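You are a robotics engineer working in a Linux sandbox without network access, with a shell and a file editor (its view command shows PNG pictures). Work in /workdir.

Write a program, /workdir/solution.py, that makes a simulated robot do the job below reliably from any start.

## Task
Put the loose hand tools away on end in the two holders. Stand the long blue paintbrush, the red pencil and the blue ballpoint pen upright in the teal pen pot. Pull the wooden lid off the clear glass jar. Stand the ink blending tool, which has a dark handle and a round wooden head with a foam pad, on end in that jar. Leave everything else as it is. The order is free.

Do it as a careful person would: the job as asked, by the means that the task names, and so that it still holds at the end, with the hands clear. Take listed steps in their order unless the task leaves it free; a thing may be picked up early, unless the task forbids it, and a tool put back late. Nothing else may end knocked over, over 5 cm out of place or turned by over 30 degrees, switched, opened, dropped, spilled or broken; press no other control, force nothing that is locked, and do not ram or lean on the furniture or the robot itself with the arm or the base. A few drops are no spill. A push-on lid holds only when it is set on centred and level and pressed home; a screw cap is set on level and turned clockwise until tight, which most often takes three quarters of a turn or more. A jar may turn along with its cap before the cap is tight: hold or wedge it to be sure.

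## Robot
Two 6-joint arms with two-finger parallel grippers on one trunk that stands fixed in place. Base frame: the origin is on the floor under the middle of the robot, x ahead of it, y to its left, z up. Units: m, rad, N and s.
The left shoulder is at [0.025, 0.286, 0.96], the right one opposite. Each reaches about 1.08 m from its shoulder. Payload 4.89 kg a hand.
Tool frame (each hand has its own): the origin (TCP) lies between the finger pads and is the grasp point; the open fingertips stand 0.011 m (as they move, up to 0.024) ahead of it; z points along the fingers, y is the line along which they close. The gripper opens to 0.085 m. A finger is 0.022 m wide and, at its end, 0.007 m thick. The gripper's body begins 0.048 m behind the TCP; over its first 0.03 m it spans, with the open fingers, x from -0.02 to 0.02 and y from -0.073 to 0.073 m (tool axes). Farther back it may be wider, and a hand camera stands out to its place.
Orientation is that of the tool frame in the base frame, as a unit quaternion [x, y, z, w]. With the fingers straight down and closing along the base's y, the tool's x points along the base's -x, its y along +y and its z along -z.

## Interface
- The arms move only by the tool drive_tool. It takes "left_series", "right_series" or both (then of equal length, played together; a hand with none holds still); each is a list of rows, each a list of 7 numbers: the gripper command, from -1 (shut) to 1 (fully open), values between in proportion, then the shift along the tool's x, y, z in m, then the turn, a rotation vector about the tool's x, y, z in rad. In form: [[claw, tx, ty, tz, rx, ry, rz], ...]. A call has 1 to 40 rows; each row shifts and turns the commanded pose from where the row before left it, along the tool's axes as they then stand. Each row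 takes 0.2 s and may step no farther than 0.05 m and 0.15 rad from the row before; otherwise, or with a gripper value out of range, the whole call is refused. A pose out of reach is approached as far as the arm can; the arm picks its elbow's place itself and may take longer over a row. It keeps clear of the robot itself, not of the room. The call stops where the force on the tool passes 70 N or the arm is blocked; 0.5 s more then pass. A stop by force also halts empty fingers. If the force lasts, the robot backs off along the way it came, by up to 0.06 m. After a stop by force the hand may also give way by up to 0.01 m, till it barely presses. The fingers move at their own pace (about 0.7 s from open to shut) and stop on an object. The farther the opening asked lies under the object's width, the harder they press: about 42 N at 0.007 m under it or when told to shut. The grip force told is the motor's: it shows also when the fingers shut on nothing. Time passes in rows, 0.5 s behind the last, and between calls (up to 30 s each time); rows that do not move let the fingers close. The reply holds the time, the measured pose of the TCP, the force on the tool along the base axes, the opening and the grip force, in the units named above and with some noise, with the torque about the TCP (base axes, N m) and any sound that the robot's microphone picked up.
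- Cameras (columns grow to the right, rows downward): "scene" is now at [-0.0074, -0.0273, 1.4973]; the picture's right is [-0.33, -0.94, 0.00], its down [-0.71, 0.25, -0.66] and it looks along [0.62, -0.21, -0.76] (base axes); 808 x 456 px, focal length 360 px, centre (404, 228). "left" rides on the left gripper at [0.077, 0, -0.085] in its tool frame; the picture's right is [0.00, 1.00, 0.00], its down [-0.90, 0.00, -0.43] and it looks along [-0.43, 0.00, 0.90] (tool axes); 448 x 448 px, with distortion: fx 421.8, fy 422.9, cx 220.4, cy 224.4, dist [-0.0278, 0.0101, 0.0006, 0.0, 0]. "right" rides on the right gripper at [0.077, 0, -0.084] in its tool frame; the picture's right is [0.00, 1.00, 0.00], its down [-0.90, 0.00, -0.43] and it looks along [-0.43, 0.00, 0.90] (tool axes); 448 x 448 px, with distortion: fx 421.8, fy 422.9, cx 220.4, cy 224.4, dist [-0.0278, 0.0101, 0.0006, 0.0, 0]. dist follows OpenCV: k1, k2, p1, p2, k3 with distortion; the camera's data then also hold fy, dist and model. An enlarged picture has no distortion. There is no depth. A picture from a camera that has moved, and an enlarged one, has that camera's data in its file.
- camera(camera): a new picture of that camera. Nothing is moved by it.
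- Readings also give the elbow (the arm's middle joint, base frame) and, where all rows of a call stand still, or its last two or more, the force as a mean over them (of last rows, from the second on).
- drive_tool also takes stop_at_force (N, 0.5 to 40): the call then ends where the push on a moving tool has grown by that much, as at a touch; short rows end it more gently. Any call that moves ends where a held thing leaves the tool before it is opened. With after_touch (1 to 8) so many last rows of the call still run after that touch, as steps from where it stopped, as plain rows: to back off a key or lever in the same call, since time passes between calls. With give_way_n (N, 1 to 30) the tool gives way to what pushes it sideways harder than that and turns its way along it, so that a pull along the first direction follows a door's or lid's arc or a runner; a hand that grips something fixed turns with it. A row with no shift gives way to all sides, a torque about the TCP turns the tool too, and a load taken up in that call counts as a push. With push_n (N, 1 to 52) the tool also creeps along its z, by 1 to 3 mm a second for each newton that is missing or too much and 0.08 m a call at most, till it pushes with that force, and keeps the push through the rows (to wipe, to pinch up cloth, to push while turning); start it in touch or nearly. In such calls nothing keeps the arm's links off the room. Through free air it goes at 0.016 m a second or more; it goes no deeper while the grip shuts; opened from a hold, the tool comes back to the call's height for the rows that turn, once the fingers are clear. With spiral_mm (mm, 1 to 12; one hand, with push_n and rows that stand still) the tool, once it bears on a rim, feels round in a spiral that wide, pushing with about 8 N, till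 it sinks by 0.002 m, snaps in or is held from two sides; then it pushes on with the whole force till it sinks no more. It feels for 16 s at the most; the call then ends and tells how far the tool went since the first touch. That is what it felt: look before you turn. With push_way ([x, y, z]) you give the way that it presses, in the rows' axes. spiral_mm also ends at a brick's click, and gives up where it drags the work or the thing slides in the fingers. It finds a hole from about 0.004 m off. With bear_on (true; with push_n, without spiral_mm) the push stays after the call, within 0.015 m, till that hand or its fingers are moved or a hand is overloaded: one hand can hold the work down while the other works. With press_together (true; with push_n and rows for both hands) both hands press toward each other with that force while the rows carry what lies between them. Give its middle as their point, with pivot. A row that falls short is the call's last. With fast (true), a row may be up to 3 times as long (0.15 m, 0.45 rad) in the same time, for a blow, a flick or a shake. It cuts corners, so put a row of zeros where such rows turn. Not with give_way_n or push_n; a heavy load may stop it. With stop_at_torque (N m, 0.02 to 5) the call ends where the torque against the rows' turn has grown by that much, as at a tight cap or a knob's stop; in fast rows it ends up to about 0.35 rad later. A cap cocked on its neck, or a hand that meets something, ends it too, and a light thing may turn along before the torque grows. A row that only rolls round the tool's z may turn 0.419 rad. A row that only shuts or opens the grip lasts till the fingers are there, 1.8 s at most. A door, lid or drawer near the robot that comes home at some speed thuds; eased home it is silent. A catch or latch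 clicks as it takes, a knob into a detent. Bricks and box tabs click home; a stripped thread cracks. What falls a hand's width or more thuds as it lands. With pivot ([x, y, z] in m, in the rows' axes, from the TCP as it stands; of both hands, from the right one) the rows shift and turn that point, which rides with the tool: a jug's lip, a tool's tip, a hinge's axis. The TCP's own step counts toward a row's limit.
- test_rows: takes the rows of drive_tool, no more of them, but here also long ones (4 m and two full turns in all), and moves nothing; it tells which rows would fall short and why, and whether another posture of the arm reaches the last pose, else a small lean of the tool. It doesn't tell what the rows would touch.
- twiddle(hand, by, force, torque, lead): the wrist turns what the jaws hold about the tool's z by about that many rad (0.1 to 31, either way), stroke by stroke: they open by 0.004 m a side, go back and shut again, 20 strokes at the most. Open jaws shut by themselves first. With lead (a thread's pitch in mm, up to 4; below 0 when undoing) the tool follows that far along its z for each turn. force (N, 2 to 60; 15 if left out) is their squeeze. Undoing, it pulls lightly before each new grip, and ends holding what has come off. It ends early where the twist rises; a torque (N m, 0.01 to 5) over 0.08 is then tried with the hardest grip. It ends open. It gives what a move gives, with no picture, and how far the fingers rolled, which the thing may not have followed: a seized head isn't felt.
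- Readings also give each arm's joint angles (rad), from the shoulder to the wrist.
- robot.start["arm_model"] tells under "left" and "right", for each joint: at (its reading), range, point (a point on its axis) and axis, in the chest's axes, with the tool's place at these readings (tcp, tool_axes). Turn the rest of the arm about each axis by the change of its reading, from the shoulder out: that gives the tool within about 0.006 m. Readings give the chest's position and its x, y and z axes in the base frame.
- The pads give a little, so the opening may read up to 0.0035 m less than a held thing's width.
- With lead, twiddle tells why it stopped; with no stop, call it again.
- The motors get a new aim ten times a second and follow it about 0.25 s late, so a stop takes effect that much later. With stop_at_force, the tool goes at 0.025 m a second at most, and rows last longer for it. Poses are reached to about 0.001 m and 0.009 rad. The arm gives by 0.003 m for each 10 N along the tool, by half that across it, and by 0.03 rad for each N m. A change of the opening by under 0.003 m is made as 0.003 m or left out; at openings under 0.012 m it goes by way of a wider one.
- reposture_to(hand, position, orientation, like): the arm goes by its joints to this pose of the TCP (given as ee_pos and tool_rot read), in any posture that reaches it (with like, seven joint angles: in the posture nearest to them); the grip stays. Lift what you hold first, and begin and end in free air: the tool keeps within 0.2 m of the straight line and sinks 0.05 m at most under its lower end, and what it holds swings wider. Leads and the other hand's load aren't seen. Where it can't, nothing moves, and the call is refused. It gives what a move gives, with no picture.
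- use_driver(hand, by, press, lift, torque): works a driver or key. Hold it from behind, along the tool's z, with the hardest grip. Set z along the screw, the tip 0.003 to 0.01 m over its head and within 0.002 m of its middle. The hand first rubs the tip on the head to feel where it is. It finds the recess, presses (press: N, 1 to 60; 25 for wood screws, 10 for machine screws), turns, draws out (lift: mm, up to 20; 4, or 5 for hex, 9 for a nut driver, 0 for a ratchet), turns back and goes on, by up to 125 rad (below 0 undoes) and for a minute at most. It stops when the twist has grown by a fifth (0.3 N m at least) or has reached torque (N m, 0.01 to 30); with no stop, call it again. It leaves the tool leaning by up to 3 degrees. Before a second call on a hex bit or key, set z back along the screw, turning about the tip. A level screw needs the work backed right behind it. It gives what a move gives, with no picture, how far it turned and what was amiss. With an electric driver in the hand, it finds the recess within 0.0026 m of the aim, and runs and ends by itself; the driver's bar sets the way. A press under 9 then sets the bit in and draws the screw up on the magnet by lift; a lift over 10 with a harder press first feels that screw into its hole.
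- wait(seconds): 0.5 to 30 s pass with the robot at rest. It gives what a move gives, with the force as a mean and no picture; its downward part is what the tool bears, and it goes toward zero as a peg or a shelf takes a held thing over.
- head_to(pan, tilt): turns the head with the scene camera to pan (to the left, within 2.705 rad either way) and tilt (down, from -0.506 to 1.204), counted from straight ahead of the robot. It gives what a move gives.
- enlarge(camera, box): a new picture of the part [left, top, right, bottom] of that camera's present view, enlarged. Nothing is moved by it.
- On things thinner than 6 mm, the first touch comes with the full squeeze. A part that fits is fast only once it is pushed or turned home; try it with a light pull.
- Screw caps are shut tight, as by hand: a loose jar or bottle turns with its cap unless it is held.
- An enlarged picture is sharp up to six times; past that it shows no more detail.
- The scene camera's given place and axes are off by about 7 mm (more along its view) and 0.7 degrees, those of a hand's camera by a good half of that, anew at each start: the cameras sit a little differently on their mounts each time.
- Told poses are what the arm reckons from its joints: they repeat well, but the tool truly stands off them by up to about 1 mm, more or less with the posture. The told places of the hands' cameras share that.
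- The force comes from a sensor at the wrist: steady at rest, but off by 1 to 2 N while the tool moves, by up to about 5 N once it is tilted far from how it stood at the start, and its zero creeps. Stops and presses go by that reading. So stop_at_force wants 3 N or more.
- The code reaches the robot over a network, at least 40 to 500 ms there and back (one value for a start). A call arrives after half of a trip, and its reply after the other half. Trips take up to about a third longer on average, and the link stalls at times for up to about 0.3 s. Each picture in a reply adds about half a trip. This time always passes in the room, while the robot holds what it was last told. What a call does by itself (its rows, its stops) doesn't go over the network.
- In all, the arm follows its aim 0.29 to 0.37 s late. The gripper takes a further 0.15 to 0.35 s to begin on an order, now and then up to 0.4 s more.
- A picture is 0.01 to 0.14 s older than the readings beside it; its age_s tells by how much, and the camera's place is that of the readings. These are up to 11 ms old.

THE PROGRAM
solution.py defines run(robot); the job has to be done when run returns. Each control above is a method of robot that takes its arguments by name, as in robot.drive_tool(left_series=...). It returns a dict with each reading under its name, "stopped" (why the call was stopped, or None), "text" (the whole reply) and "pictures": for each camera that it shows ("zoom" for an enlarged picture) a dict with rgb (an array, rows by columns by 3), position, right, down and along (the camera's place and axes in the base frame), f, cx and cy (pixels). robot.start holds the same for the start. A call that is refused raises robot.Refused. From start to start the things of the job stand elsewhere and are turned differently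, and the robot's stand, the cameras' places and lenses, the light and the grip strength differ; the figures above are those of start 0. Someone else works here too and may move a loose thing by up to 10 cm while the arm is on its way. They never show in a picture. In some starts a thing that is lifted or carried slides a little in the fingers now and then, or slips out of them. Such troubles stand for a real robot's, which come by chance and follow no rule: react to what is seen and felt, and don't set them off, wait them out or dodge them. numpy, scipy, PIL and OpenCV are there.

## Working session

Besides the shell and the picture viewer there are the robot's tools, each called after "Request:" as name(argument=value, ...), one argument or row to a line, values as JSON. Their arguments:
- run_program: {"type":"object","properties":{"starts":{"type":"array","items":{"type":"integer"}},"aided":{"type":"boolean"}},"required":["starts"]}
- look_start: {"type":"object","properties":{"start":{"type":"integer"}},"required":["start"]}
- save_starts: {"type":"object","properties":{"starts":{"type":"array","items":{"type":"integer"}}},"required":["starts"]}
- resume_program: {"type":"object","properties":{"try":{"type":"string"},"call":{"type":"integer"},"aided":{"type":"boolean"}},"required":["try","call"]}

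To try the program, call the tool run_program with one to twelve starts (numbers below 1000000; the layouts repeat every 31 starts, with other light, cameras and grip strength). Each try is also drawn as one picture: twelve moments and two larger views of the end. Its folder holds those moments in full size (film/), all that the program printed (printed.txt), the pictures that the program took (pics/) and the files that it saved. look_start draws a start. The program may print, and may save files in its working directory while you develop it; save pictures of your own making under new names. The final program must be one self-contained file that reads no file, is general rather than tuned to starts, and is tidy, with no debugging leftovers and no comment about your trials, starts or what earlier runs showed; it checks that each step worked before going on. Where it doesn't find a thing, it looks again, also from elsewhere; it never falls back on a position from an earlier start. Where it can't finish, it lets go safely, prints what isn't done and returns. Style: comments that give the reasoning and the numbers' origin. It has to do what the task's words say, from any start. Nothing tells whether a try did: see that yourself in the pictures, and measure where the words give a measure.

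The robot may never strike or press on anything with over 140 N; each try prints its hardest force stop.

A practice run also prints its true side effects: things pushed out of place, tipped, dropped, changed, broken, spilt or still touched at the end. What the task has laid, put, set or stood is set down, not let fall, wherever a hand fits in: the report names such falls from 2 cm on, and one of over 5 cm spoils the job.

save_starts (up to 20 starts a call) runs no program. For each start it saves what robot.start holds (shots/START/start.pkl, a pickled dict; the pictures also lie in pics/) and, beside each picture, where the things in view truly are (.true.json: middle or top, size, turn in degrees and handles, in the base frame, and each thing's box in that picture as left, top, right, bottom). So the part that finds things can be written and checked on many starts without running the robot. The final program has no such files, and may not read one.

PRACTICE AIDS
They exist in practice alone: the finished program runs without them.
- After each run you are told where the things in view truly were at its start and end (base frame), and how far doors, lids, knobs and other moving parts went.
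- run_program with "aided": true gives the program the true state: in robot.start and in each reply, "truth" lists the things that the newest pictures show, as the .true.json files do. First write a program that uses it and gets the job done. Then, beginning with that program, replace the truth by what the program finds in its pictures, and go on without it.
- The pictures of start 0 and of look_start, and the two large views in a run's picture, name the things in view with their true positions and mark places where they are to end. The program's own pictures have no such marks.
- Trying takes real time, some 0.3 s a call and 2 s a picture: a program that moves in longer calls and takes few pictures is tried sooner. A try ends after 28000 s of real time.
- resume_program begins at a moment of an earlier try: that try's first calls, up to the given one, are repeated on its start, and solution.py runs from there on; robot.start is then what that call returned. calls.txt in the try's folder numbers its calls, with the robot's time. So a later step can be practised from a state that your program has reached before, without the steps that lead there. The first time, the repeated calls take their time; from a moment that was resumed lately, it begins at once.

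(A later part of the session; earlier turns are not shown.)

```bash
cd /workdir; cat src/60_eyes.py
```

```text
# ---------------------------------------------------------------------------------------------
# Looking. The head surveys the table; the hands' cameras measure what is about to be touched.
# ---------------------------------------------------------------------------------------------

# How each can is seen, and the least score that counts. The thresholds, here and for the tools,
# lie midway between the fits of the real things and the best fits anywhere else on the table.
# The pot's glossy wall mirrors the table up to about 0.07 m.
CAN_FITS = {
    "pot": (functools.partial(can_fit, layer=TEAL, bottom=0, top=HEIGHT["pot"], sure=0.07), 0.42),
    "closed jar": (functools.partial(can_fit, layer=LID_WOOD, bottom=HEIGHT["jar"], top=HEIGHT["closed jar"]), 0.5),
    "lid": (functools.partial(can_fit, layer=LID_WOOD, bottom=HEIGHT["lid"] - LID_RIM, top=HEIGHT["lid"]), 0.5),
    "jar": (glass_fit, 0.62)}
LEAST_TOOL_FIT = 0.55
LEAST_PART_FIT = 0.4        # for a tool that is partly hidden, by the fingers or by its holder

TABLE_MIDDLE, ANYWHERE = np.array([0.8, -0.12, TABLE]), 2.0
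TOOL_NAMED = {tool.name: tool for tool in TOOLS}


def corners(centre, reach, height):
    return centre + np.array(list(itertools.product((-reach, reach), (-reach, reach), (0, height))))


class Eyes:
    """Takes the pictures and keeps the room up to date."""

    def __init__(self, rig, planner):
        self.rig, self.planner, self.robot, self.room = rig, planner, rig.robot, rig.room
        self.mount = {}                 # the measured shift and turn of each hand's camera (tool axes)
        self.woods = defaultdict(list)  # the table's colour in each picture of each camera
        self.head = None                # the scene camera's geometry
        self.head_shift = None          # the measured error in its place
        self.lid_pulled = False         # until then, the jar is found by its lid

    def develop(self, camera, data, *corrections):
        """Each camera's first pictures are of the bare table, and most later ones show much of it."""
        self.woods[camera].append(wood_colour(data["rgb"]))
        return Picture(data, np.median(self.woods[camera], 0), *corrections)

    def snap(self, hand):
        shift, turn = self.mount.get(hand, np.zeros((2, 3))) @ self.rig.pose(hand)[:3, :3].T
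        return self.develop(hand, self.robot.camera(camera=hand)["pictures"][hand], shift, turn)

    def zoom(self, points):
        """An enlarged picture from the head that shows these points."""
        if self.head is None:
            self.rig.reading = self.robot.head_to(pan=-0.1, tilt=0.8)
            self.head = Camera(self.robot.camera(camera="scene")["pictures"]["scene"])
        pixels, size = self.head.project(points), self.head.size
        half = size / 2 * np.clip(np.max(np.ptp(pixels, axis=0) / size), 1 / 6, 1)
        middle = np.clip((pixels.min(0) + pixels.max(0)) / 2, half, size - half)
        box = [int(value) for value in (*(middle - half), *(middle + half))]
        data = self.robot.enlarge(camera="scene", box=box)["pictures"]["zoom"]
        return self.develop("scene", data, 0 if self.head_shift is None else self.head_shift)

    # ----- Reading pictures

    def fit_can(self, pictures, kind, near, reach):
        """The centre of a can within reach of a point, or None."""
        fit, least = CAN_FITS[kind]
        taken = [can.centre for name, can in self.room.cans.items() if name not in kind]

        def score(picture, centres):
            return fit(picture, centres) * np.prod([flat_distance(centres, other) > 0.06 for other in taken], 0)

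        centre, best = max((find_centre(picture, score, *self.room.region(near, reach)) for picture in pictures),
                           key=lambda entry: entry[1])
        return centre if best >= least else None

    def spot_can(self, pictures, name, near, reach):
        """Like fit_can; for the jar it also notes whether the lid is on."""
        if name == "jar" and self.lid_pulled and "lid" not in self.room.cans:
            self.lid_pulled = self.fit_can(pictures, "closed jar", self.room.cans["jar"].centre, 0.015) is None
        closed = name == "jar" and not self.lid_pulled
        centre = self.fit_can(pictures, "closed jar" if closed else name, near, reach)
        if centre is not None:
            self.room.put_can(name, centre, closed)
        return centre

    def spot_tools(self, pictures, near, reach):
        """The lines of the tools that are loose within reach of a point, by name.

        Three of them are blue. The surest fit goes first and claims its pixels.
        """
        def claim(tool, line):
            for picture in pictures:
                picture.erase(tool, line)

        def best_fit(tool):
            finders = [find_lying] + [find_standing] * (tool.holder == "jar")
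            region = self.room.region(near, reach)
            return max((find(picture, tool, *region) for picture in pictures for find in finders),
                       key=lambda entry: entry[1])

        for picture, can in itertools.product(pictures, self.room.cans.values()):
            picture.hide(silhouette(picture, can.centre, 0, can.height)[0])
        placed = self.room.inside("pot") + self.room.inside("jar")
        for name in placed:
            claim(*self.room.tools[name])
        fits, found = {tool: best_fit(tool) for tool in TOOLS if tool.name not in placed}, {}
        while fits:
            tool = max(fits, key=lambda tool: fits[tool][1])
            line, score = fits.pop(tool)
            if score < LEAST_TOOL_FIT:
                break
            found[tool.name] = line
            claim(tool, line)
            for other, (other_line, _) in fits.items():
                if other_line is not None and flat_distance(other.middle(other_line), tool.middle(line)) < 0.15:
                    fits[other] = best_fit(other)
        return found

    def spot(self, picture, name, near, reach):
        """Find a thing within reach of a point and enter it in the room. Returns its middle, or None."""
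        if name not in TOOL_NAMED:
            return None if self.spot_can([picture], name, near, reach) is None else self.middle(name)
        line = self.spot_tools([picture], near, reach).get(name)
        if line is None:
            return None
        self.room.tools[name] = TOOL_NAMED[name], line
        return self.middle(name)

    def middle(self, name):
        if name in self.room.tools:
            tool, line = self.room.tools[name]
            return tool.middle(line)
        if name in self.room.cans:
            return self.room.cans[name].centre + 0.75 * self.room.cans[name].height * UP
        return None

    # ----- From the head

    def measure_strip(self, picture):
        """Find the table's front edge, and where the bare wood behind it ends."""
        grid = table_grid((0.45, -0.4), (1.1, 0.1), 0.002)
        # Against the top, the floor is 0.35 as light and the table's front face 0.7.
        first = int(np.argmax(np.median(picture.sample(picture.light[None], 0, grid), 1) > 0.85))
        self.room.edge = grid[first, 0, 0]
        covered = np.mean(picture.sample(picture.wood[None], 0, grid), 1) < 0.4
        covered[:first + 60] = False
        self.room.back = grid[np.argmax(covered) if covered.any() else -1, 0, 0] - 0.015

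    def survey(self):
        """Look the whole table over. The arms have to be parked."""
        tiles = [self.zoom(corners(TABLE_MIDDLE + [0, side * 0.38, 0], 0.3, 0.0)) for side in (-1, 0, 1)]
        self.measure_strip(tiles[1])
        for name in ("pot", "jar", "lid"):
            known = self.room.cans.get(name)
            if name == "lid" and not self.lid_pulled:
                continue
            # The head sees places up to 0.02 m off. Within that, a can stays where it was measured.
            if known is None or self.spot_can(tiles, name, known.centre, 0.03) is None:
                self.spot_can(tiles, name, TABLE_MIDDLE, ANYWHERE)
            elif flat_distance(self.room.cans[name].centre, known.centre) < 0.02:
                self.room.put_can(name, known.centre, name == "jar" and not self.lid_pulled)
        for name, line in self.spot_tools(tiles, TABLE_MIDDLE, ANYWHERE).items():
            self.room.tools[name] = TOOL_NAMED[name], line

    def align(self):
        """Calibrate both hands' cameras, and the head's against them by the place of the pot."""
        for hand in HANDS:
            if hand not in self.mount:
                self.calibrate(hand)
                self.rig.park(hand)
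        before = self.room.cans.get("pot")
        self.inspect("pot")
        self.rig.park_both()
        centre = self.room.cans["pot"].centre
        after = self.fit_can([self.zoom(corners(centre, 0.2, 0.1))], "pot", centre, 0.06)
        if after is None or before is None or flat_distance(after, before.centre) > 0.01:
            raise Trouble("the pot did not stay in its place")
        self.head_shift = centre - after
        self.room.cans = {"pot": self.room.cans["pot"]}

    # ----- From the hands

    def aim(self, hands, points, distances, slants, ignore=(), extra=None):
        """Bring one of these hands to where its camera shows the points. Returns which, or None."""
        options = [(*self.planner.viewpoint(hand, points, distances, slants, ignore, extra), hand) for hand in hands]
        _, pose, hand = min(options, key=lambda option: option[0])
        if pose is None:
            return None
        if OTHER[hand] in hands:
            self.rig.park(OTHER[hand])
        self.rig.asked[hand] = FULL_OPENING
        self.rig.travel(hand, pose)
        return hand

    def calibrate(self, hand):
        """Measure how a hand's camera sits, from six looks all round a bare part of the table."""
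        spots = self.room.spots(0.02)
        cans = [can.centre for can in self.room.cans.values()]
        apart = np.min([flat_distance(spots, centre) for centre in cans] + [np.full(len(spots), 0.2)], 0)
        handy = np.array([self.room.edge + 0.14, 0.7 * self.rig.arms[hand].base[1]])
        spot = spots[np.argmax(2 * apart - flat_distance(spots, handy))]
        grid = table_grid((self.room.edge + 0.02, spot[1] - 0.22), (self.room.back, spot[1] + 0.22), 0.001)
        views = []
        for index, azimuth in enumerate(circle(6) + 0.5):
            if self.aim([hand], corners(spot, 0.05, 0.02), [(0.27, 0.4)[index % 2]], (SQUINT, 0.6),
                        extra=lambda sights: -3 * unit(sights[:, :2]) @ heading(azimuth)[:2]):
                picture = self.snap(hand)
                # The jar and its lid have the wood's colour too, but do not lie in its plane.
                rays = (picture.position - grid) / (picture.position[2] - TABLE)
                clear = [flat_distance(grid + height * rays, centre) > 0.075
                         for centre in cans for height in (0, 0.055, 0.11)]
                views.append((picture, self.rig.pose(hand)[:3, :3], np.all(clear, 0).astype(np.float32)))
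        mount, agreement = find_mount(views, grid) if len(views) > 2 else (None, 0)
        if agreement < 0.3:
            raise Trouble(f"the {hand} camera's views of the table do not agree")
        self.mount[hand] = mount

    def inspect(self, name, hands=HANDS):
        """Measure a thing from close by. If it is not where it was, search the table for it."""
        known = self.middle(name)
        sweep = list(table_grid((self.room.edge + 0.12, -0.62), (self.room.edge + 0.5, 0.5), 0.26).reshape(-1, 3))
        sweep.sort(key=lambda point: flat_distance(point, TABLE_MIDDLE if known is None else known))
        for _ in range(16):
            if known is not None:
                tool, line = self.room.tools.get(name, (None, None))
                points = tool.points(line) if tool else corners(on_table(known), 0.03, HEIGHT["pot"])
                distance = 0.16 + 0.75 * tool.length if tool else 0.27
                # A standing tool shows its colours only from the side.
                slants = (0.8, 1.0) if tool and stands(line) else (SQUINT, 0.15, 0.6, 0.85)
                hand = self.aim(hands, points, (distance, distance + 0.08), slants, [name] + self.room.inside(name))
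                near = known
            elif sweep:
                near = sweep.pop(0)
                hand = self.aim(hands, corners(near, 0.1, 0.02), (0.42, 0.5), (0.15, SQUINT, 0.6, 0.85))
            else:
                break
            close = known is not None
            known = self.spot(self.snap(hand), name, near, 0.2) if hand else None
            if close and known is not None and flat_distance(known, near) < 0.04:
                return
        self.room.tools.pop(name, None)
        tool = TOOL_NAMED.get(name)
        holder = tool and self.room.cans.get(tool.holder)
        if not holder or holder.bore < 0:
            raise Trouble(f"the {name} was not found")
        # A tool that is nowhere on the table may have slipped from the hand into its holder.
        self.room.tools[name] = tool, Line(holder.centre + FLOOR * UP, UP)
        self.check_holder(tool.holder)

    def sides(self, hands, points, distances, ignore, extra=None):
        """Pictures of these points from the side: from the hands, each from a new direction, and the head."""
        used = []

        def cost(sights):
            repeats = sum(np.clip(1 - angle_between(sights, sight), 0, 1) for sight in used)
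            return 3 * repeats + (extra(sights) if extra else 0)

        for _ in range(3):
            hand = self.aim(hands, points, distances, (0.9, 1.1, 1.3), ignore, cost)
            if hand:
                picture = self.snap(hand)
                used.append(points.mean(0) - picture.position)
                yield picture
        yield self.zoom(np.vstack([points - 0.1, points + 0.1]))

    def watch(self, hand, tool, held):
        """Find the holder, and the tool that a hand holds over it. Returns its line in that hand's frame."""
        pose, holder = self.rig.pose(hand), self.room.cans[tool.holder]
        free = tool.grip - tool.depth - 0.005       # this much of it is out of the fingers
        points = np.vstack([tool.point(line_to_base(pose, held), np.linspace(0, free - 0.01, 8)),
                            corners(holder.centre, 0.025, holder.height)])
        # It swings between the pads, which shows only from the side that they close along.
        for picture in self.sides([OTHER[hand]], points, (0.42, 0.5), [tool.holder] + self.room.inside(tool.holder),
                                  lambda sights: 3 * (1 - np.abs(sights @ pose[:3, 1]))):
            centre = self.fit_can([picture], tool.holder, holder.centre, 0.12)
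            if centre is None:
                continue
            for name in self.room.inside(tool.holder):
                picture.erase(*self.room.tools[name])
            seen, score = find_held(picture, tool, pose, held)
            if score < LEAST_PART_FIT:
                continue
            # A side view tells the holder's place to about 0.008 m; one from above does better.
            if flat_distance(centre, holder.centre) > 0.008:
                self.room.put_can(tool.holder, centre)
                self.inspect(tool.holder, [OTHER[hand]])
            return seen
        raise Trouble(f"the {tool.name} and the {tool.holder} were not both seen")

    def check_holder(self, holder):
        """See that the tools entered as standing in a holder do, and strike out those that do not."""
        names = sorted(self.room.inside(holder), key=lambda name: -TOOL_NAMED[name].length)
        if not names:
            return
        centre, doubted = self.room.cans[holder].centre, set(names)
        points = np.vstack([corners(centre, 0.025, HEIGHT[holder])]
                           + [tool.points(line) for tool, line in map(self.room.tools.get, names)])
        views = self.sides(HANDS, points, (0.34, 0.42), [holder] + names)
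        # One view would leave the depth open. The longest tool shows most, and claims its pixels first.
        while doubted and (pictures := list(itertools.islice(views, 2))):
            for tool, expected in map(self.room.tools.get, names):
                line, score = find_upright(pictures, tool, centre, expected)
                if score >= LEAST_PART_FIT:
                    self.room.tools[tool.name] = tool, line
                    doubted.discard(tool.name)
                    for picture in pictures:
                        picture.erase(tool, line)
        for name in doubted:
            del self.room.tools[name]
        if doubted:
            raise Trouble(f"not seen in the {holder}: {', '.join(doubted)}")
```

```bash
cd /workdir; cat src/70_job.py; cat dev/build.sh dev/ed.py dev/wrap.py dev/e_held.py
```

```text
# ---------------------------------------------------------------------------------------------
# The job.
# ---------------------------------------------------------------------------------------------

class Job:
    """Surveys the table, does the next step that is still open, and so on until none is left."""

    MOST_TRIES = 7          # of one step
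    SURVEY, LAST_LOOK = "survey the table", "take a last look at the holders"

    def __init__(self, robot):
        self.room = Room()
        self.rig = Rig(robot, self.room)
        self.planner = Planner(self.rig)
        self.eyes = Eyes(self.rig, self.planner)
        self.held = {}              # by hand: the tool in it and its line in the hand's frame
        self.jar_home = None        # where the jar stood, as long as it has been carried off
        self.checked = False        # whether both holders were looked at since the last step

    # ----- Small moves

    def set_down(self, hand, pose, window):
        """Lower the hand until it touches, which has to be within a window round this pose."""
        touched = self.rig.feel(hand, shifted(pose, -window * UP), 2 * window)
        early = self.rig.pose(hand)[2, 3] - pose[2, 3]
        if not touched or early > window:
            raise Trouble(f"the {hand} hand met {'something too soon' if touched else 'nothing'} on its way down")

    def expect_grip(self, hand, width, what):
        """The pads give by up to 0.0035 m, and a tapered thing is gripped a little off its place."""
        if abs(self.rig.width(hand) - width) > min(0.006, 0.7 * width):
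            raise Trouble(f"the {what} is not in the {hand} hand")

    def release(self, hand, opening):
        self.rig.grip(hand, opening)
        self.rig.load[hand] = EMPTY
        self.held.pop(hand, None)

    def hold(self, hand, tool, held):
        self.held[hand] = tool, held
        self.rig.load[hand] = tool.spheres(held)

    # ----- The jar

    def enclose(self, hand, pose, run):
        """Slide the open fingers over the jar along their length, and grip.

        They clear it by only 0.0025 m a side. If one touches, the hand tries a little to the side.
        """
        for aside in (0, 0.002, -0.002, 0.004, -0.004):
            goal = shifted(pose, aside * pose[:3, 1])
            self.rig.glide(hand, backed(goal, run))
            if not self.rig.feel(hand, goal, run):
                self.rig.grip(hand, 0)
                self.expect_grip(hand, 2 * CAN_RADIUS, "jar")
                return
            self.rig.glide(hand, backed(goal, run))
        raise Trouble(f"the {hand} hand did not get round the jar")

    def take_jar(self, hand, grip):
        """Grip the jar or its lid from above. Returns the wrist's force from before."""
        planned = self.room.cans["jar"].centre
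        self.rig.asked[hand] = FULL_OPENING
        self.rig.travel(hand, backed(grip, 0.085))
        seen = self.eyes.spot_can([self.eyes.snap(hand)], "jar", planned, 0.03)
        if seen is None or flat_distance(seen, planned) > 0.015:
            raise Trouble("the jar is not where it was")
        shift = seen - planned
        empty = self.rig.force(hand)
        self.enclose(hand, shifted(grip, shift), 0.032 if self.room.jar_is_open() else 0.023)
        return empty

    def carry_jar(self, hand, way):
        """Carry the gripped jar low along a way and stand it at its end."""
        start, can = self.rig.pose(hand), self.room.cans["jar"]
        stations = [shifted(start, point - can.centre + LIFT * UP) for point in [can.centre, *way[1:]]]
        try:
            self.rig.glide(hand, stations[0], 0.1)
            path = np.concatenate([straight(a, b) for a, b in zip(stations, stations[1:])])
            if self.rig.follow(hand, path, 0.35):
                raise Trouble("carrying the jar was stopped")
            self.set_down(hand, shifted(stations[-1], -LIFT * UP), LIFT - 0.002)
            self.expect_grip(hand, 2 * CAN_RADIUS, "jar")
        finally:
            self.room.put_can("jar", can.centre + self.rig.pose(hand)[:3, 3] - start[:3, 3], can.bore < 0)

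    def open_jar(self):
        rig, room = self.rig, self.room
        self.eyes.inspect("jar")
        self.rig.park_both()
        if room.jar_is_open():
            return
        plan = self.planner.opening()
        if plan is None:
            raise Trouble("the hands cannot both get at the jar")
        top, side = plan.top_hand, OTHER[plan.top_hand]
        empty = self.take_jar(top, plan.grip)
        if len(plan.way) > 1:
            if self.jar_home is None:
                self.jar_home = room.cans["jar"].centre
            self.carry_jar(top, plan.way)
        centre = room.cans["jar"].centre
        side_grip = shifted(plan.side, centre - plan.way[-1])
        rig.asked[side] = FULL_OPENING
        rig.travel(side, backed(side_grip, SIDE_RUN))
        self.enclose(side, side_grip, 0.045)

        grip = rig.pose(top)
        self.eyes.lid_pulled = True
        rig.glide(top, shifted(grip, PULL * UP), 0.08)
        self.expect_grip(top, 2 * CAN_RADIUS, "lid")
        self.release(side, FULL_OPENING)
        rig.glide(side, backed(rig.pose(side), SIDE_RUN))
        # The lid weighs 0.5 N, and 3.3 N with the jar hanging from it.
        if empty[2] - rig.force(top)[2] > 1.9:
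            raise Trouble("the lid did not come off")
        room.put_can("jar", centre)
        rig.park(side)
        self.lay_lid(top, grip, plan.way)

    def lay_lid(self, hand, grip, way):
        """`grip` is the pose in which the hand held the lid on the jar. The jar's way back stays free."""
        rig, centre = self.rig, self.room.cans["jar"].centre
        middle = centre + (HEIGHT["closed jar"] - HEIGHT["lid"] / 2) * UP
        ring = to_local(grip, middle + (CAN_RADIUS - HEIGHT["lid"] / 2) * heading(circle(8)))
        rig.load[hand] = np.column_stack([ring, np.full(len(ring), HEIGHT["lid"] / 2)])
        home = [] if self.jar_home is None else [self.jar_home]
        rest = self.planner.lid_rest(hand, grip, centre, home + way + [centre])
        if rest is None:
            raise Trouble("there is no place for the lid")
        rig.travel(hand, shifted(rest, 0.06 * UP), 0.5)
        self.set_down(hand, rest, 0.012)
        self.expect_grip(hand, 2 * CAN_RADIUS, "lid")
        self.room.put_can("lid", to_base(rig.pose(hand), ring.mean(0)))
        self.release(hand, FULL_OPENING)
        rig.glide(hand, backed(rig.pose(hand), 0.05))

    def return_jar(self):
        self.eyes.inspect("jar")
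        self.rig.park_both()
        if flat_distance(self.room.cans["jar"].centre, self.jar_home) > 0.02:
            plan = self.planner.jar_move(self.room.cans["jar"].centre, self.jar_home)
            if plan is None:
                raise Trouble("there is no way back for the jar")
            hand, grip, way = plan
            self.take_jar(hand, grip)
            self.carry_jar(hand, way)
            self.release(hand, FULL_OPENING)
            self.rig.glide(hand, backed(self.rig.pose(hand), 0.06))
        self.jar_home = None

    # ----- The tools

    def look_again(self, hand, tool, line):
        """The line of a tool on the table, as seen by the hand that is about to take it."""
        line, score = find_again(self.eyes.snap(hand), tool, line)
        if score < LEAST_PART_FIT:
            raise Trouble(f"the {tool.name} is not where it was")
        return line

    def pick(self, tool, pinch):
        """Pinch a lying tool off the table and lift it."""
        rig, hand, line = self.rig, pinch.hand, self.room.tools[tool.name][1]
        opening, width = working_opening(tool, pinch.along), 2 * tool.radius(pinch.along)
        rig.asked[hand] = opening
        rig.travel(hand, shifted(pick_pose(tool, line, pinch), HOVER * UP))
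        line = self.look_again(hand, tool, line)
        pose = pick_pose(tool, line, pinch)
        rig.glide(hand, shifted(pose, (HOVER - 0.01) * UP))
        # The table is felt for. The fingers then rise by as much as they grow in closing, and 0.001 m.
        rise = (tip_ahead(width) - tip_ahead(opening)) * np.cos(pinch.tilt) + 0.001
        self.set_down(hand, shifted(pose, -rise * UP), 0.005)
        rig.glide(hand, shifted(pose, max(rig.pose(hand)[2, 3] + rise - pose[2, 3], 0) * UP), 0.1)
        rig.grip(hand, 0)
        self.expect_grip(hand, width, tool.name)
        self.hold(hand, tool, line_to_local(pose, line))
        del self.room.tools[tool.name]
        rig.glide(hand, shifted(pose, 0.03 * UP), 0.2)
        self.expect_grip(hand, width, tool.name)

    def take(self, tool, taking, pinch=None):
        """Take a tool deep between the pads: from the other hand's pinch, or else from where it stands."""
        rig, (hand, hold, roll), giver = self.rig, taking, OTHER[taking.hand]
        line = line_to_base(rig.pose(giver), self.held[giver][1]) if pinch else self.room.tools[tool.name][1]
        opening = rig.asked[hand] = working_opening(tool, tool.grip)
        rig.travel(hand, backed(holding(line, hold, roll), TAKE_RUN))
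        # A pinched tool that is still there is within a few mm of its place. This hand sees it
        # nearly end on and could not tell that better.
        if pinch:
            self.expect_grip(giver, 2 * tool.radius(pinch.along), tool.name)
        elif tool.name not in self.room.inside(tool.holder):
            line = self.look_again(hand, tool, line)
        pose = holding(line, hold, roll)
        rig.glide(hand, backed(pose, TAKE_RUN - 0.01))
        try:
            if rig.feel(hand, pose, 0.005):
                raise Trouble(f"the fingers met something at the {tool.name}")
            rig.grip(hand, 0)
            self.expect_grip(hand, 2 * tool.radius(tool.grip), tool.name)
        except Trouble:
            rig.grip(hand, opening)
            rig.line(hand, backed(pose, TAKE_RUN), 0.2)
            raise
        self.hold(hand, tool, hold)
        if pinch:
            self.release(giver, working_opening(tool, pinch.along))
            rig.glide(giver, backed(rig.pose(giver), HOVER))
            rig.park(giver)
        else:
            clear = shifted(pose, self.planner.way_out(tool, line))
            del self.room.tools[tool.name]
            rig.glide(hand, shifted(pose, 0.005 * UP), 0.1)
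            rig.glide(hand, clear, 0.2)
        self.expect_grip(hand, 2 * tool.radius(tool.grip), tool.name)

    def grasp(self, tool):
        """Get a tool into a deep grip. Returns the hand, or None if it could only be laid in a freer place."""
        line = self.room.tools[tool.name][1]
        if stands(line):
            taking = self.planner.taking(tool, line)
            if taking:
                self.take(tool, taking)
                return taking.hand
        elif plan := self.planner.handover(tool, line):
            self.pick(tool, plan.pinch)
            self.rig.travel(plan.pinch.hand, plan.offer, 0.6)
            self.take(tool, plan.taking, plan.pinch)
            return plan.taking.hand
        elif pinches := self.planner.pinches(tool, line):
            self.pick(tool, pinches[0][1])
            self.let_go(pinches[0][1].hand)
            return None
        raise Trouble(f"no hand can take the {tool.name}")

    def insert(self, hand):
        """Stand the held tool in its holder."""
        rig, (tool, held) = self.rig, self.held[hand]
        width = rig.width(hand)
        plan = self.planner.insertion(hand, tool, held, rig.pose(hand))
        # The tool may slide on the way, or the holder be moved: look until a look changes little.
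        for _ in range(4):
            if not np.isfinite(plan.cost):
                raise Trouble(f"the {tool.name} cannot be brought into the {tool.holder}")
            rig.travel(hand, plan.above, 0.5)
            held = self.eyes.watch(hand, tool, held)
            self.hold(hand, tool, held)
            rig.park(OTHER[hand])
            plan = self.planner.insertion(hand, tool, held, rig.pose(hand), plan.choice)
            if np.isfinite(plan.cost) and len(straight(rig.pose(hand), plan.above)) < 5:
                break
        else:
            raise Trouble(f"the {tool.name} did not settle over the {tool.holder}")
        rig.glide(hand, plan.above)
        try:
            self.set_down(hand, plan.down, 0.025)
            self.expect_grip(hand, width, tool.name)
        except Trouble:
            rig.line(hand, plan.above, 0.2)
            raise
        # The touch tells where the floor is along the tool; it is leaned about that point.
        down = shifted(plan.down, (rig.pose(hand)[2, 3] - plan.down[2, 3] + 0.0005) * UP)
        leaned = plan.leaned @ np.linalg.inv(plan.down) @ down
        rig.glide(hand, leaned, 0.1)
        self.room.tools[tool.name] = tool, line_to_base(plan.leaned, held)
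        self.release(hand, release_opening(tool))
        rig.glide(hand, shifted(leaned, (plan.away - plan.leaned)[:3, 3]), 0.15)

    def put_away(self, tool):
        """Take a tool to its holder.

        If the brush slides there, it is stood anew while it is alone. The other rods reach too
        little over the rim for that, and fingers that go in among several may catch two.
        """
        self.eyes.inspect(tool.holder)
        self.eyes.inspect(tool.name)
        if tool.name in self.room.inside(tool.holder):
            return
        for _ in range(4):
            self.rig.park_both()
            hand = self.grasp(tool)
            if hand is None:
                return
            self.insert(hand)
            self.rig.park(hand)
            self.eyes.check_holder(tool.holder)
            line = self.room.tools[tool.name][1]
            slid = angle_between(line.axis, UP) > 0.4       # midway between how it is left and its far rest
            if not (slid and self.room.inside(tool.holder) == [BRUSH.name] and self.planner.taking(tool, line)):
                return
            self.eyes.inspect(tool.holder)
            self.eyes.check_holder(tool.holder)

    # ----- The whole

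    def let_go(self, hand):
        """Put down what a hand still holds, open it and draw it clear."""
        rig = self.rig
        if rig.asked[hand] == 0 and rig.width(hand) > 0.002:
            if hand in self.held:
                with contextlib.suppress(Trouble):      # failing that, it is put down where it is
                    rig.park(OTHER[hand])
                    pose = self.planner.laying(hand, *self.held[hand])
                    if pose is not None:
                        rig.travel(hand, shifted(pose, HOVER * UP), 0.5)
            pose = rig.pose(hand)
            rig.feel(hand, shifted(pose, (TABLE - pose[2, 3]) * UP), 0.0)
        if rig.asked[hand] == 0:
            self.release(hand, min(rig.width(hand) + 0.012, FULL_OPENING))
        rig.draw_clear(hand)

    def check(self):
        for holder in ("jar", "pot"):
            self.eyes.check_holder(holder)
        self.checked = True

    def open_steps(self):
        """What is left to do, in the best order: a description, an action and whether it can be done now."""
        room, steps = self.room, []
        if self.eyes.head_shift is None:
            steps.append(("calibrate the cameras", self.eyes.align, True))
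        for tool in TOOLS:
            if tool.name not in room.tools:         # hidden from the head; the arms must know to avoid it
                steps.append((f"find the {tool.name}", functools.partial(self.eyes.inspect, tool.name), True))
        if not room.jar_is_open():
            steps.append(("pull the lid off the jar", self.open_jar, True))
        if self.jar_home is not None:
            steps.append(("put the jar back in its place", self.return_jar, True))
        for tool in TOOLS:
            if tool.name not in room.inside(tool.holder):
                ready = room.jar_is_open() if tool.holder == "jar" else "pot" in room.cans
                action = functools.partial(self.put_away, tool)
                steps.append((f"stand the {tool.name} in the {tool.holder}", action, ready))
        if not self.checked:
            steps.append((self.LAST_LOOK, self.check, True))
        return steps

    def work(self):
        tries, failures = Counter(), Counter()
        while failures[self.SURVEY] < self.MOST_TRIES:
            name = self.SURVEY
            try:
                self.rig.park_both()
                self.eyes.survey()
                steps = [step for step in self.open_steps() if step[2] and tries[step[0]] < self.MOST_TRIES]
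                if not steps:
                    break
                # A step that keeps failing waits for the others, which may clear its way.
                name, action, _ = min(steps, key=lambda step: (step[0] == self.LAST_LOOK, failures[step[0]] // 3))
                tries[name] += 1
                self.planner.whim, self.checked = 0.3 * failures[name], False
                action()
            except (Trouble, self.rig.robot.Refused) as trouble:
                print(f"Could not {name}: {trouble}")
                failures[name] += 1
                for hand in sorted(HANDS, key=lambda hand: hand in self.held):     # the empty one first
                    try:
                        self.let_go(hand)
                    except (Trouble, self.rig.robot.Refused) as more:
                        print(f"Could not free the {hand} hand: {more}")
        left = [name for name, _, _ in self.open_steps()]
        print("Not done: " + "; ".join(left) if left else "The job is done.")


def run(robot):
    Job(robot).work()
#!/bin/bash
# build.sh [dev]: solution.py from src (with the logging wrapper if "dev")
cd /workdir; cat src/*.py > solution.py; [ "$1" = dev ] && cat dev/wrap.py >> solution.py; python -c "exec(open('solution.py').read())" && wc -l solution.py
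def sub(f,a,b):
    f='/workdir/src/'+f; s=open(f).read(); assert s.count(a)==1,(f,a,s.count(a)); open(f,'w').write(s.replace(a,b))
def between(f,a,b,new):
    """replace from marker a up to (not including) marker b"""
    f='/workdir/src/'+f; s=open(f).read(); assert s.count(a)==1,(f,a,s.count(a)); i=s.index(a); j=s.index(b,i+1) if b else len(s); open(f,'w').write(s[:i]+new+s[j:])


# ======================= development wrapper (not part of the program) =======================
import pickle, sys, time, traceback
np.set_printoptions(precision=4, suppress=True, linewidth=200)
TRUE_NAME = {'paintbrush': 'art brush', 'pot': 'teal pen pot', 'jar': 'glass storage jar', 'closed jar': 'lid'}
class Spy:
    def __init__(s, robot):
        s.r = robot; s.start = robot.start; s.Refused = robot.Refused; s.T = {}; s.log = []; s.n = 0; s.last = robot.start
        s.note(robot.start)
    def note(s, r):
        tr = r.get('truth') or []
        if isinstance(tr, dict): tr = tr.get('things', [])
        for t in tr: s.T[t['name']] = t
    def __getattr__(s, k):
        f = getattr(s.r, k)
        def g(**kw):
            s.n += 1
            r = f(**kw); s.note(r)
            if 'left_ee_pos' in r: s.last = r
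            if k in ('camera', 'enlarge'):
                p = dict(list(r['pictures'].values())[0]); p['rgb'] = cv2.imencode('.jpg', p['rgb'], [cv2.IMWRITE_JPEG_QUALITY, 98, cv2.IMWRITE_JPEG_SAMPLING_FACTOR, cv2.IMWRITE_JPEG_SAMPLING_FACTOR_444])[1]
                st = [fr.name for fr in traceback.extract_stack() if fr.name in ('survey','align','inspect','calibrate','watch','check_holder','pick','take','take_jar')]
                j = JOB[0]
                s.log.append(dict(n=s.n, tag='/'.join(st), cam=kw['camera'], pic=p, truth=dict(s.T), mount=dict(j.eyes.mount), head_shift=j.eyes.head_shift,
                                  poses={h: j.rig.pose(h) for h in HANDS}, held={h: (t.name, t not in TOOLS, tuple(l)) for h, (t, l) in j.held.items()},
                                  tools={n: (t not in TOOLS, tuple(l)) for n, (t, l) in j.room.tools.items()}, cans={n: tuple(c) for n, c in j.room.cans.items()}))
                say('pic', len(s.log) - 1, kw['camera'], '/'.join(st))
            elif r.get('stopped') or 'heard' in r.get('text', ''):
                say('  stop', str(r.get('stopped'))[:60], [l for l in r['text'].split('\n') if 'heard' in l])
            return r
        return g
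JOB = []; SPY = []; OUT = []
def say(*a):
    OUT.append('%3d %5.0f ' % (SPY[0].n, SPY[0].last.get('clock', 0)) + ' '.join(str(x) for x in a))
def true_c(name):
    t = SPY[0].T.get(TRUE_NAME.get(name, name))
    return None if t is None else np.array(t['centre'])
def err(p, name, k=2):
    c = true_c(name)
    return '' if c is None or p is None else 'err' + str(((np.asarray(p) - c)[:k] * 1000).round(1))
def hook(owner, name, after):
    f = owner[name] if isinstance(owner, dict) else getattr(owner, name)
    def g(*a, **k):
        t0 = time.process_time()
        r = f(*a, **k)
        try: after(r, time.process_time() - t0, *a, **k)
        except Exception as e: say('hook', name, repr(e))
        return r
    if isinstance(owner, dict): owner[name] = g
    else: setattr(owner, name, g)
G = globals(); SC = []
hook(G, 'find_centre', lambda r, t, *a, **k: SC.append(round(r[1], 2)))
def _can(r, t, s, pictures, kind, near, reach):
    say('  can', kind, SC[-len(pictures):], None if r is None else r[:2], err(r, kind), 'reach', np.max(reach))
hook(Eyes, 'fit_can', _can)
def _tools(r, t, s, pictures, near, reach):
    say('  tools', ' | '.join('%s%s %s %s' % (n[:6], ' up' * stands(l), TS.get((n, l.foot.tobytes())), err(TOOL_NAMED[n].middle(l), n)) for n, l in r.items()), '%.1fs' % t)
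TS = {}
def _ts(r, t, p, tool, *a, **k):
    if r[0] is not None: TS[tool.name, r[0].foot.tobytes()] = round(r[1], 2)
hook(G, 'find_lying', _ts); hook(G, 'find_standing', _ts)
hook(Eyes, 'spot_tools', _tools)
hook(G, 'find_again', lambda r, t, p, tool, line: say('  again', tool.name, round(r[1], 2), err(tool.middle(r[0]), tool.name), 'moved', ((tool.middle(r[0]) - tool.middle(line)) * 1000).round(1)))
hook(G, 'find_held', lambda r, t, p, tool, pose, e, part: say('  held', tool.name, round(r[1], 2), 'foot moved', ((r[0].foot - e.foot) * 1000).round(1), 'swing %.1f' % np.degrees(angle_between(r[0].axis, e.axis)), err(tool.middle(line_to_base(pose, r[0])), tool.name, 3), 'prior', err(tool.middle(line_to_base(pose, e)), tool.name, 3)))
hook(G, 'find_upright', lambda r, t, p, tool, c, e=None: say('  upright', tool.name, round(r[1], 2), 'lean %.0f' % np.degrees(angle_between(r[0].axis, UP)), err(tool.middle(r[0]), tool.name, 3), 'prior', err(tool.middle(e), tool.name, 3) if e else ''))
hook(G, 'find_mount', lambda r, t, v, g: say('  mount', (r[0].ravel() * 1000).round(1), 'agree %.2f' % r[1], len(v), '%.1fs' % t))
hook(Eyes, 'measure_strip', lambda r, t, s, p: say('  strip %.3f %.3f' % (s.room.edge, s.room.back)))
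hook(Rig, 'grip', lambda r, t, s, hand, o: say('  grip', hand, '%.3f -> %.4f' % (o, r)))
hook(Rig, 'feel', lambda r, t, s, hand, goal, last: say('  feel', hand, r, 'short', ((s.pose(hand) - goal)[:3, 3] * 1000).round(1), 'last %.0f' % (last * 1000), 'F', s.force(hand).round(1)))
hook(Planner, 'handover', lambda r, t, s, tool, line: say('  handover', tool.name, r and '%s @%.3f t%.1f f%d' % r.pinch, r and r.offer[:3, 3], r and 'slant %.2f roll %.1f' % (np.arcsin(-r.taking.hold.axis[0]), r.taking.roll), '%.1fs' % t))
hook(Planner, 'opening', lambda r, t, s: say('  opening', r and (r.top_hand, 'tilt %.2f' % angle_between(r.grip[:3, 2], -UP), [w[:2] for w in r.way]), '%.1fs' % t))
def announce(name):
    f = getattr(Job, name)
    def g(s, *a, **k):
        say(name.upper(), *[getattr(x, 'name', x if isinstance(x, str) else '') for x in a])
        try: return f(s, *a, **k)
        except Trouble as e:
            say('TROUBLE in', name, e); raise
    setattr(Job, name, g)
for _n in ('open_jar', 'lay_lid', 'return_jar', 'put_away', 'pick', 'take', 'insert', 'let_go', 'check'): announce(_n)
def run(robot):
    for l in (JOB, SPY, OUT): l.clear()
    spy = Spy(robot); SPY.append(spy); t0 = time.time(); c0 = time.process_time()
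    job = Job(spy); JOB.append(job)
    try: job.work()
    except Exception:
        OUT.append(traceback.format_exc()); print(traceback.format_exc()[-700:])
    print('calls', spy.n, 'pics', len(spy.log), 'real %.0f cpu %.0f' % (time.time() - t0, time.process_time() - c0))
    open('trace.txt', 'w').write('\n'.join(OUT) + '\n'); pickle.dump(spy.log, open('log.pkl', 'wb'))
exec(open('/workdir/dev/lib.py').read())
import pickle,os
if not os.path.exists('/tmp/watch.pkl'):
    W=[]
    for run in sorted(glob.glob('/workdir/runs/01[79]*')+glob.glob('/workdir/runs/02[45]*')):
        if not os.path.exists(run+'/log.pkl'): continue
        W+=[e for e in load(run) if e['tag']=='watch' and e['held'] and e['cam']!='scene']
    pickle.dump(W,open('/tmp/watch.pkl','wb'))
W=pickle.load(open('/tmp/watch.pkl','rb'))
def one(e):
    (hand,(name,_,l)),=e['held'].items(); tool=TOOL_NAMED[name]; pose=e['poses'][hand]; held=Line(*l); out=[]
    for off in (0,.02,.04):
        if off and off>tool.length-tool.grip+.008: continue
        p=pic(e)
        for n,(_,ll) in e['tools'].items():
            if stands(Line(*ll)) and n!=name: p.erase(TOOL_NAMED[n],Line(*ll))
        ex=Line(held.foot+off*held.axis,held.axis)
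        seen,s=find_held(p,tool,pose,ex) if find_held.__code__.co_argcount==4 else find_held(p,tool,pose,ex,(-1,tool.grip-tool.depth-.005))
        d=(tool.middle(line_to_base(pose,seen))-tc(e,name))*1000
        out.append((name,off,s,np.hypot(*d[:2]),d[2],e['id']))
    return out
import multiprocessing as mp
t0=time.time()
with mp.Pool(2) as P: R=sum(P.map(one,W),[])
for key in sorted({r[:2] for r in R}):
    v=[r for r in R if r[:2]==key]; a=np.array([r[2:5] for r in v])
    print('%-8s %.2f n%3d'%(key[0][:8],key[1],len(v)),'score',np.percentile(a[:,0],[0,10,50]).round(2),'side',np.percentile(a[:,1],[50,90,100]).round(1),'z',np.percentile(a[:,2],[0,10,50,90,100]).round(1),[(r[5],round(r[4])) for r in v if abs(r[4])>7][:6])
print('%.0fs'%(time.time()-t0))
```

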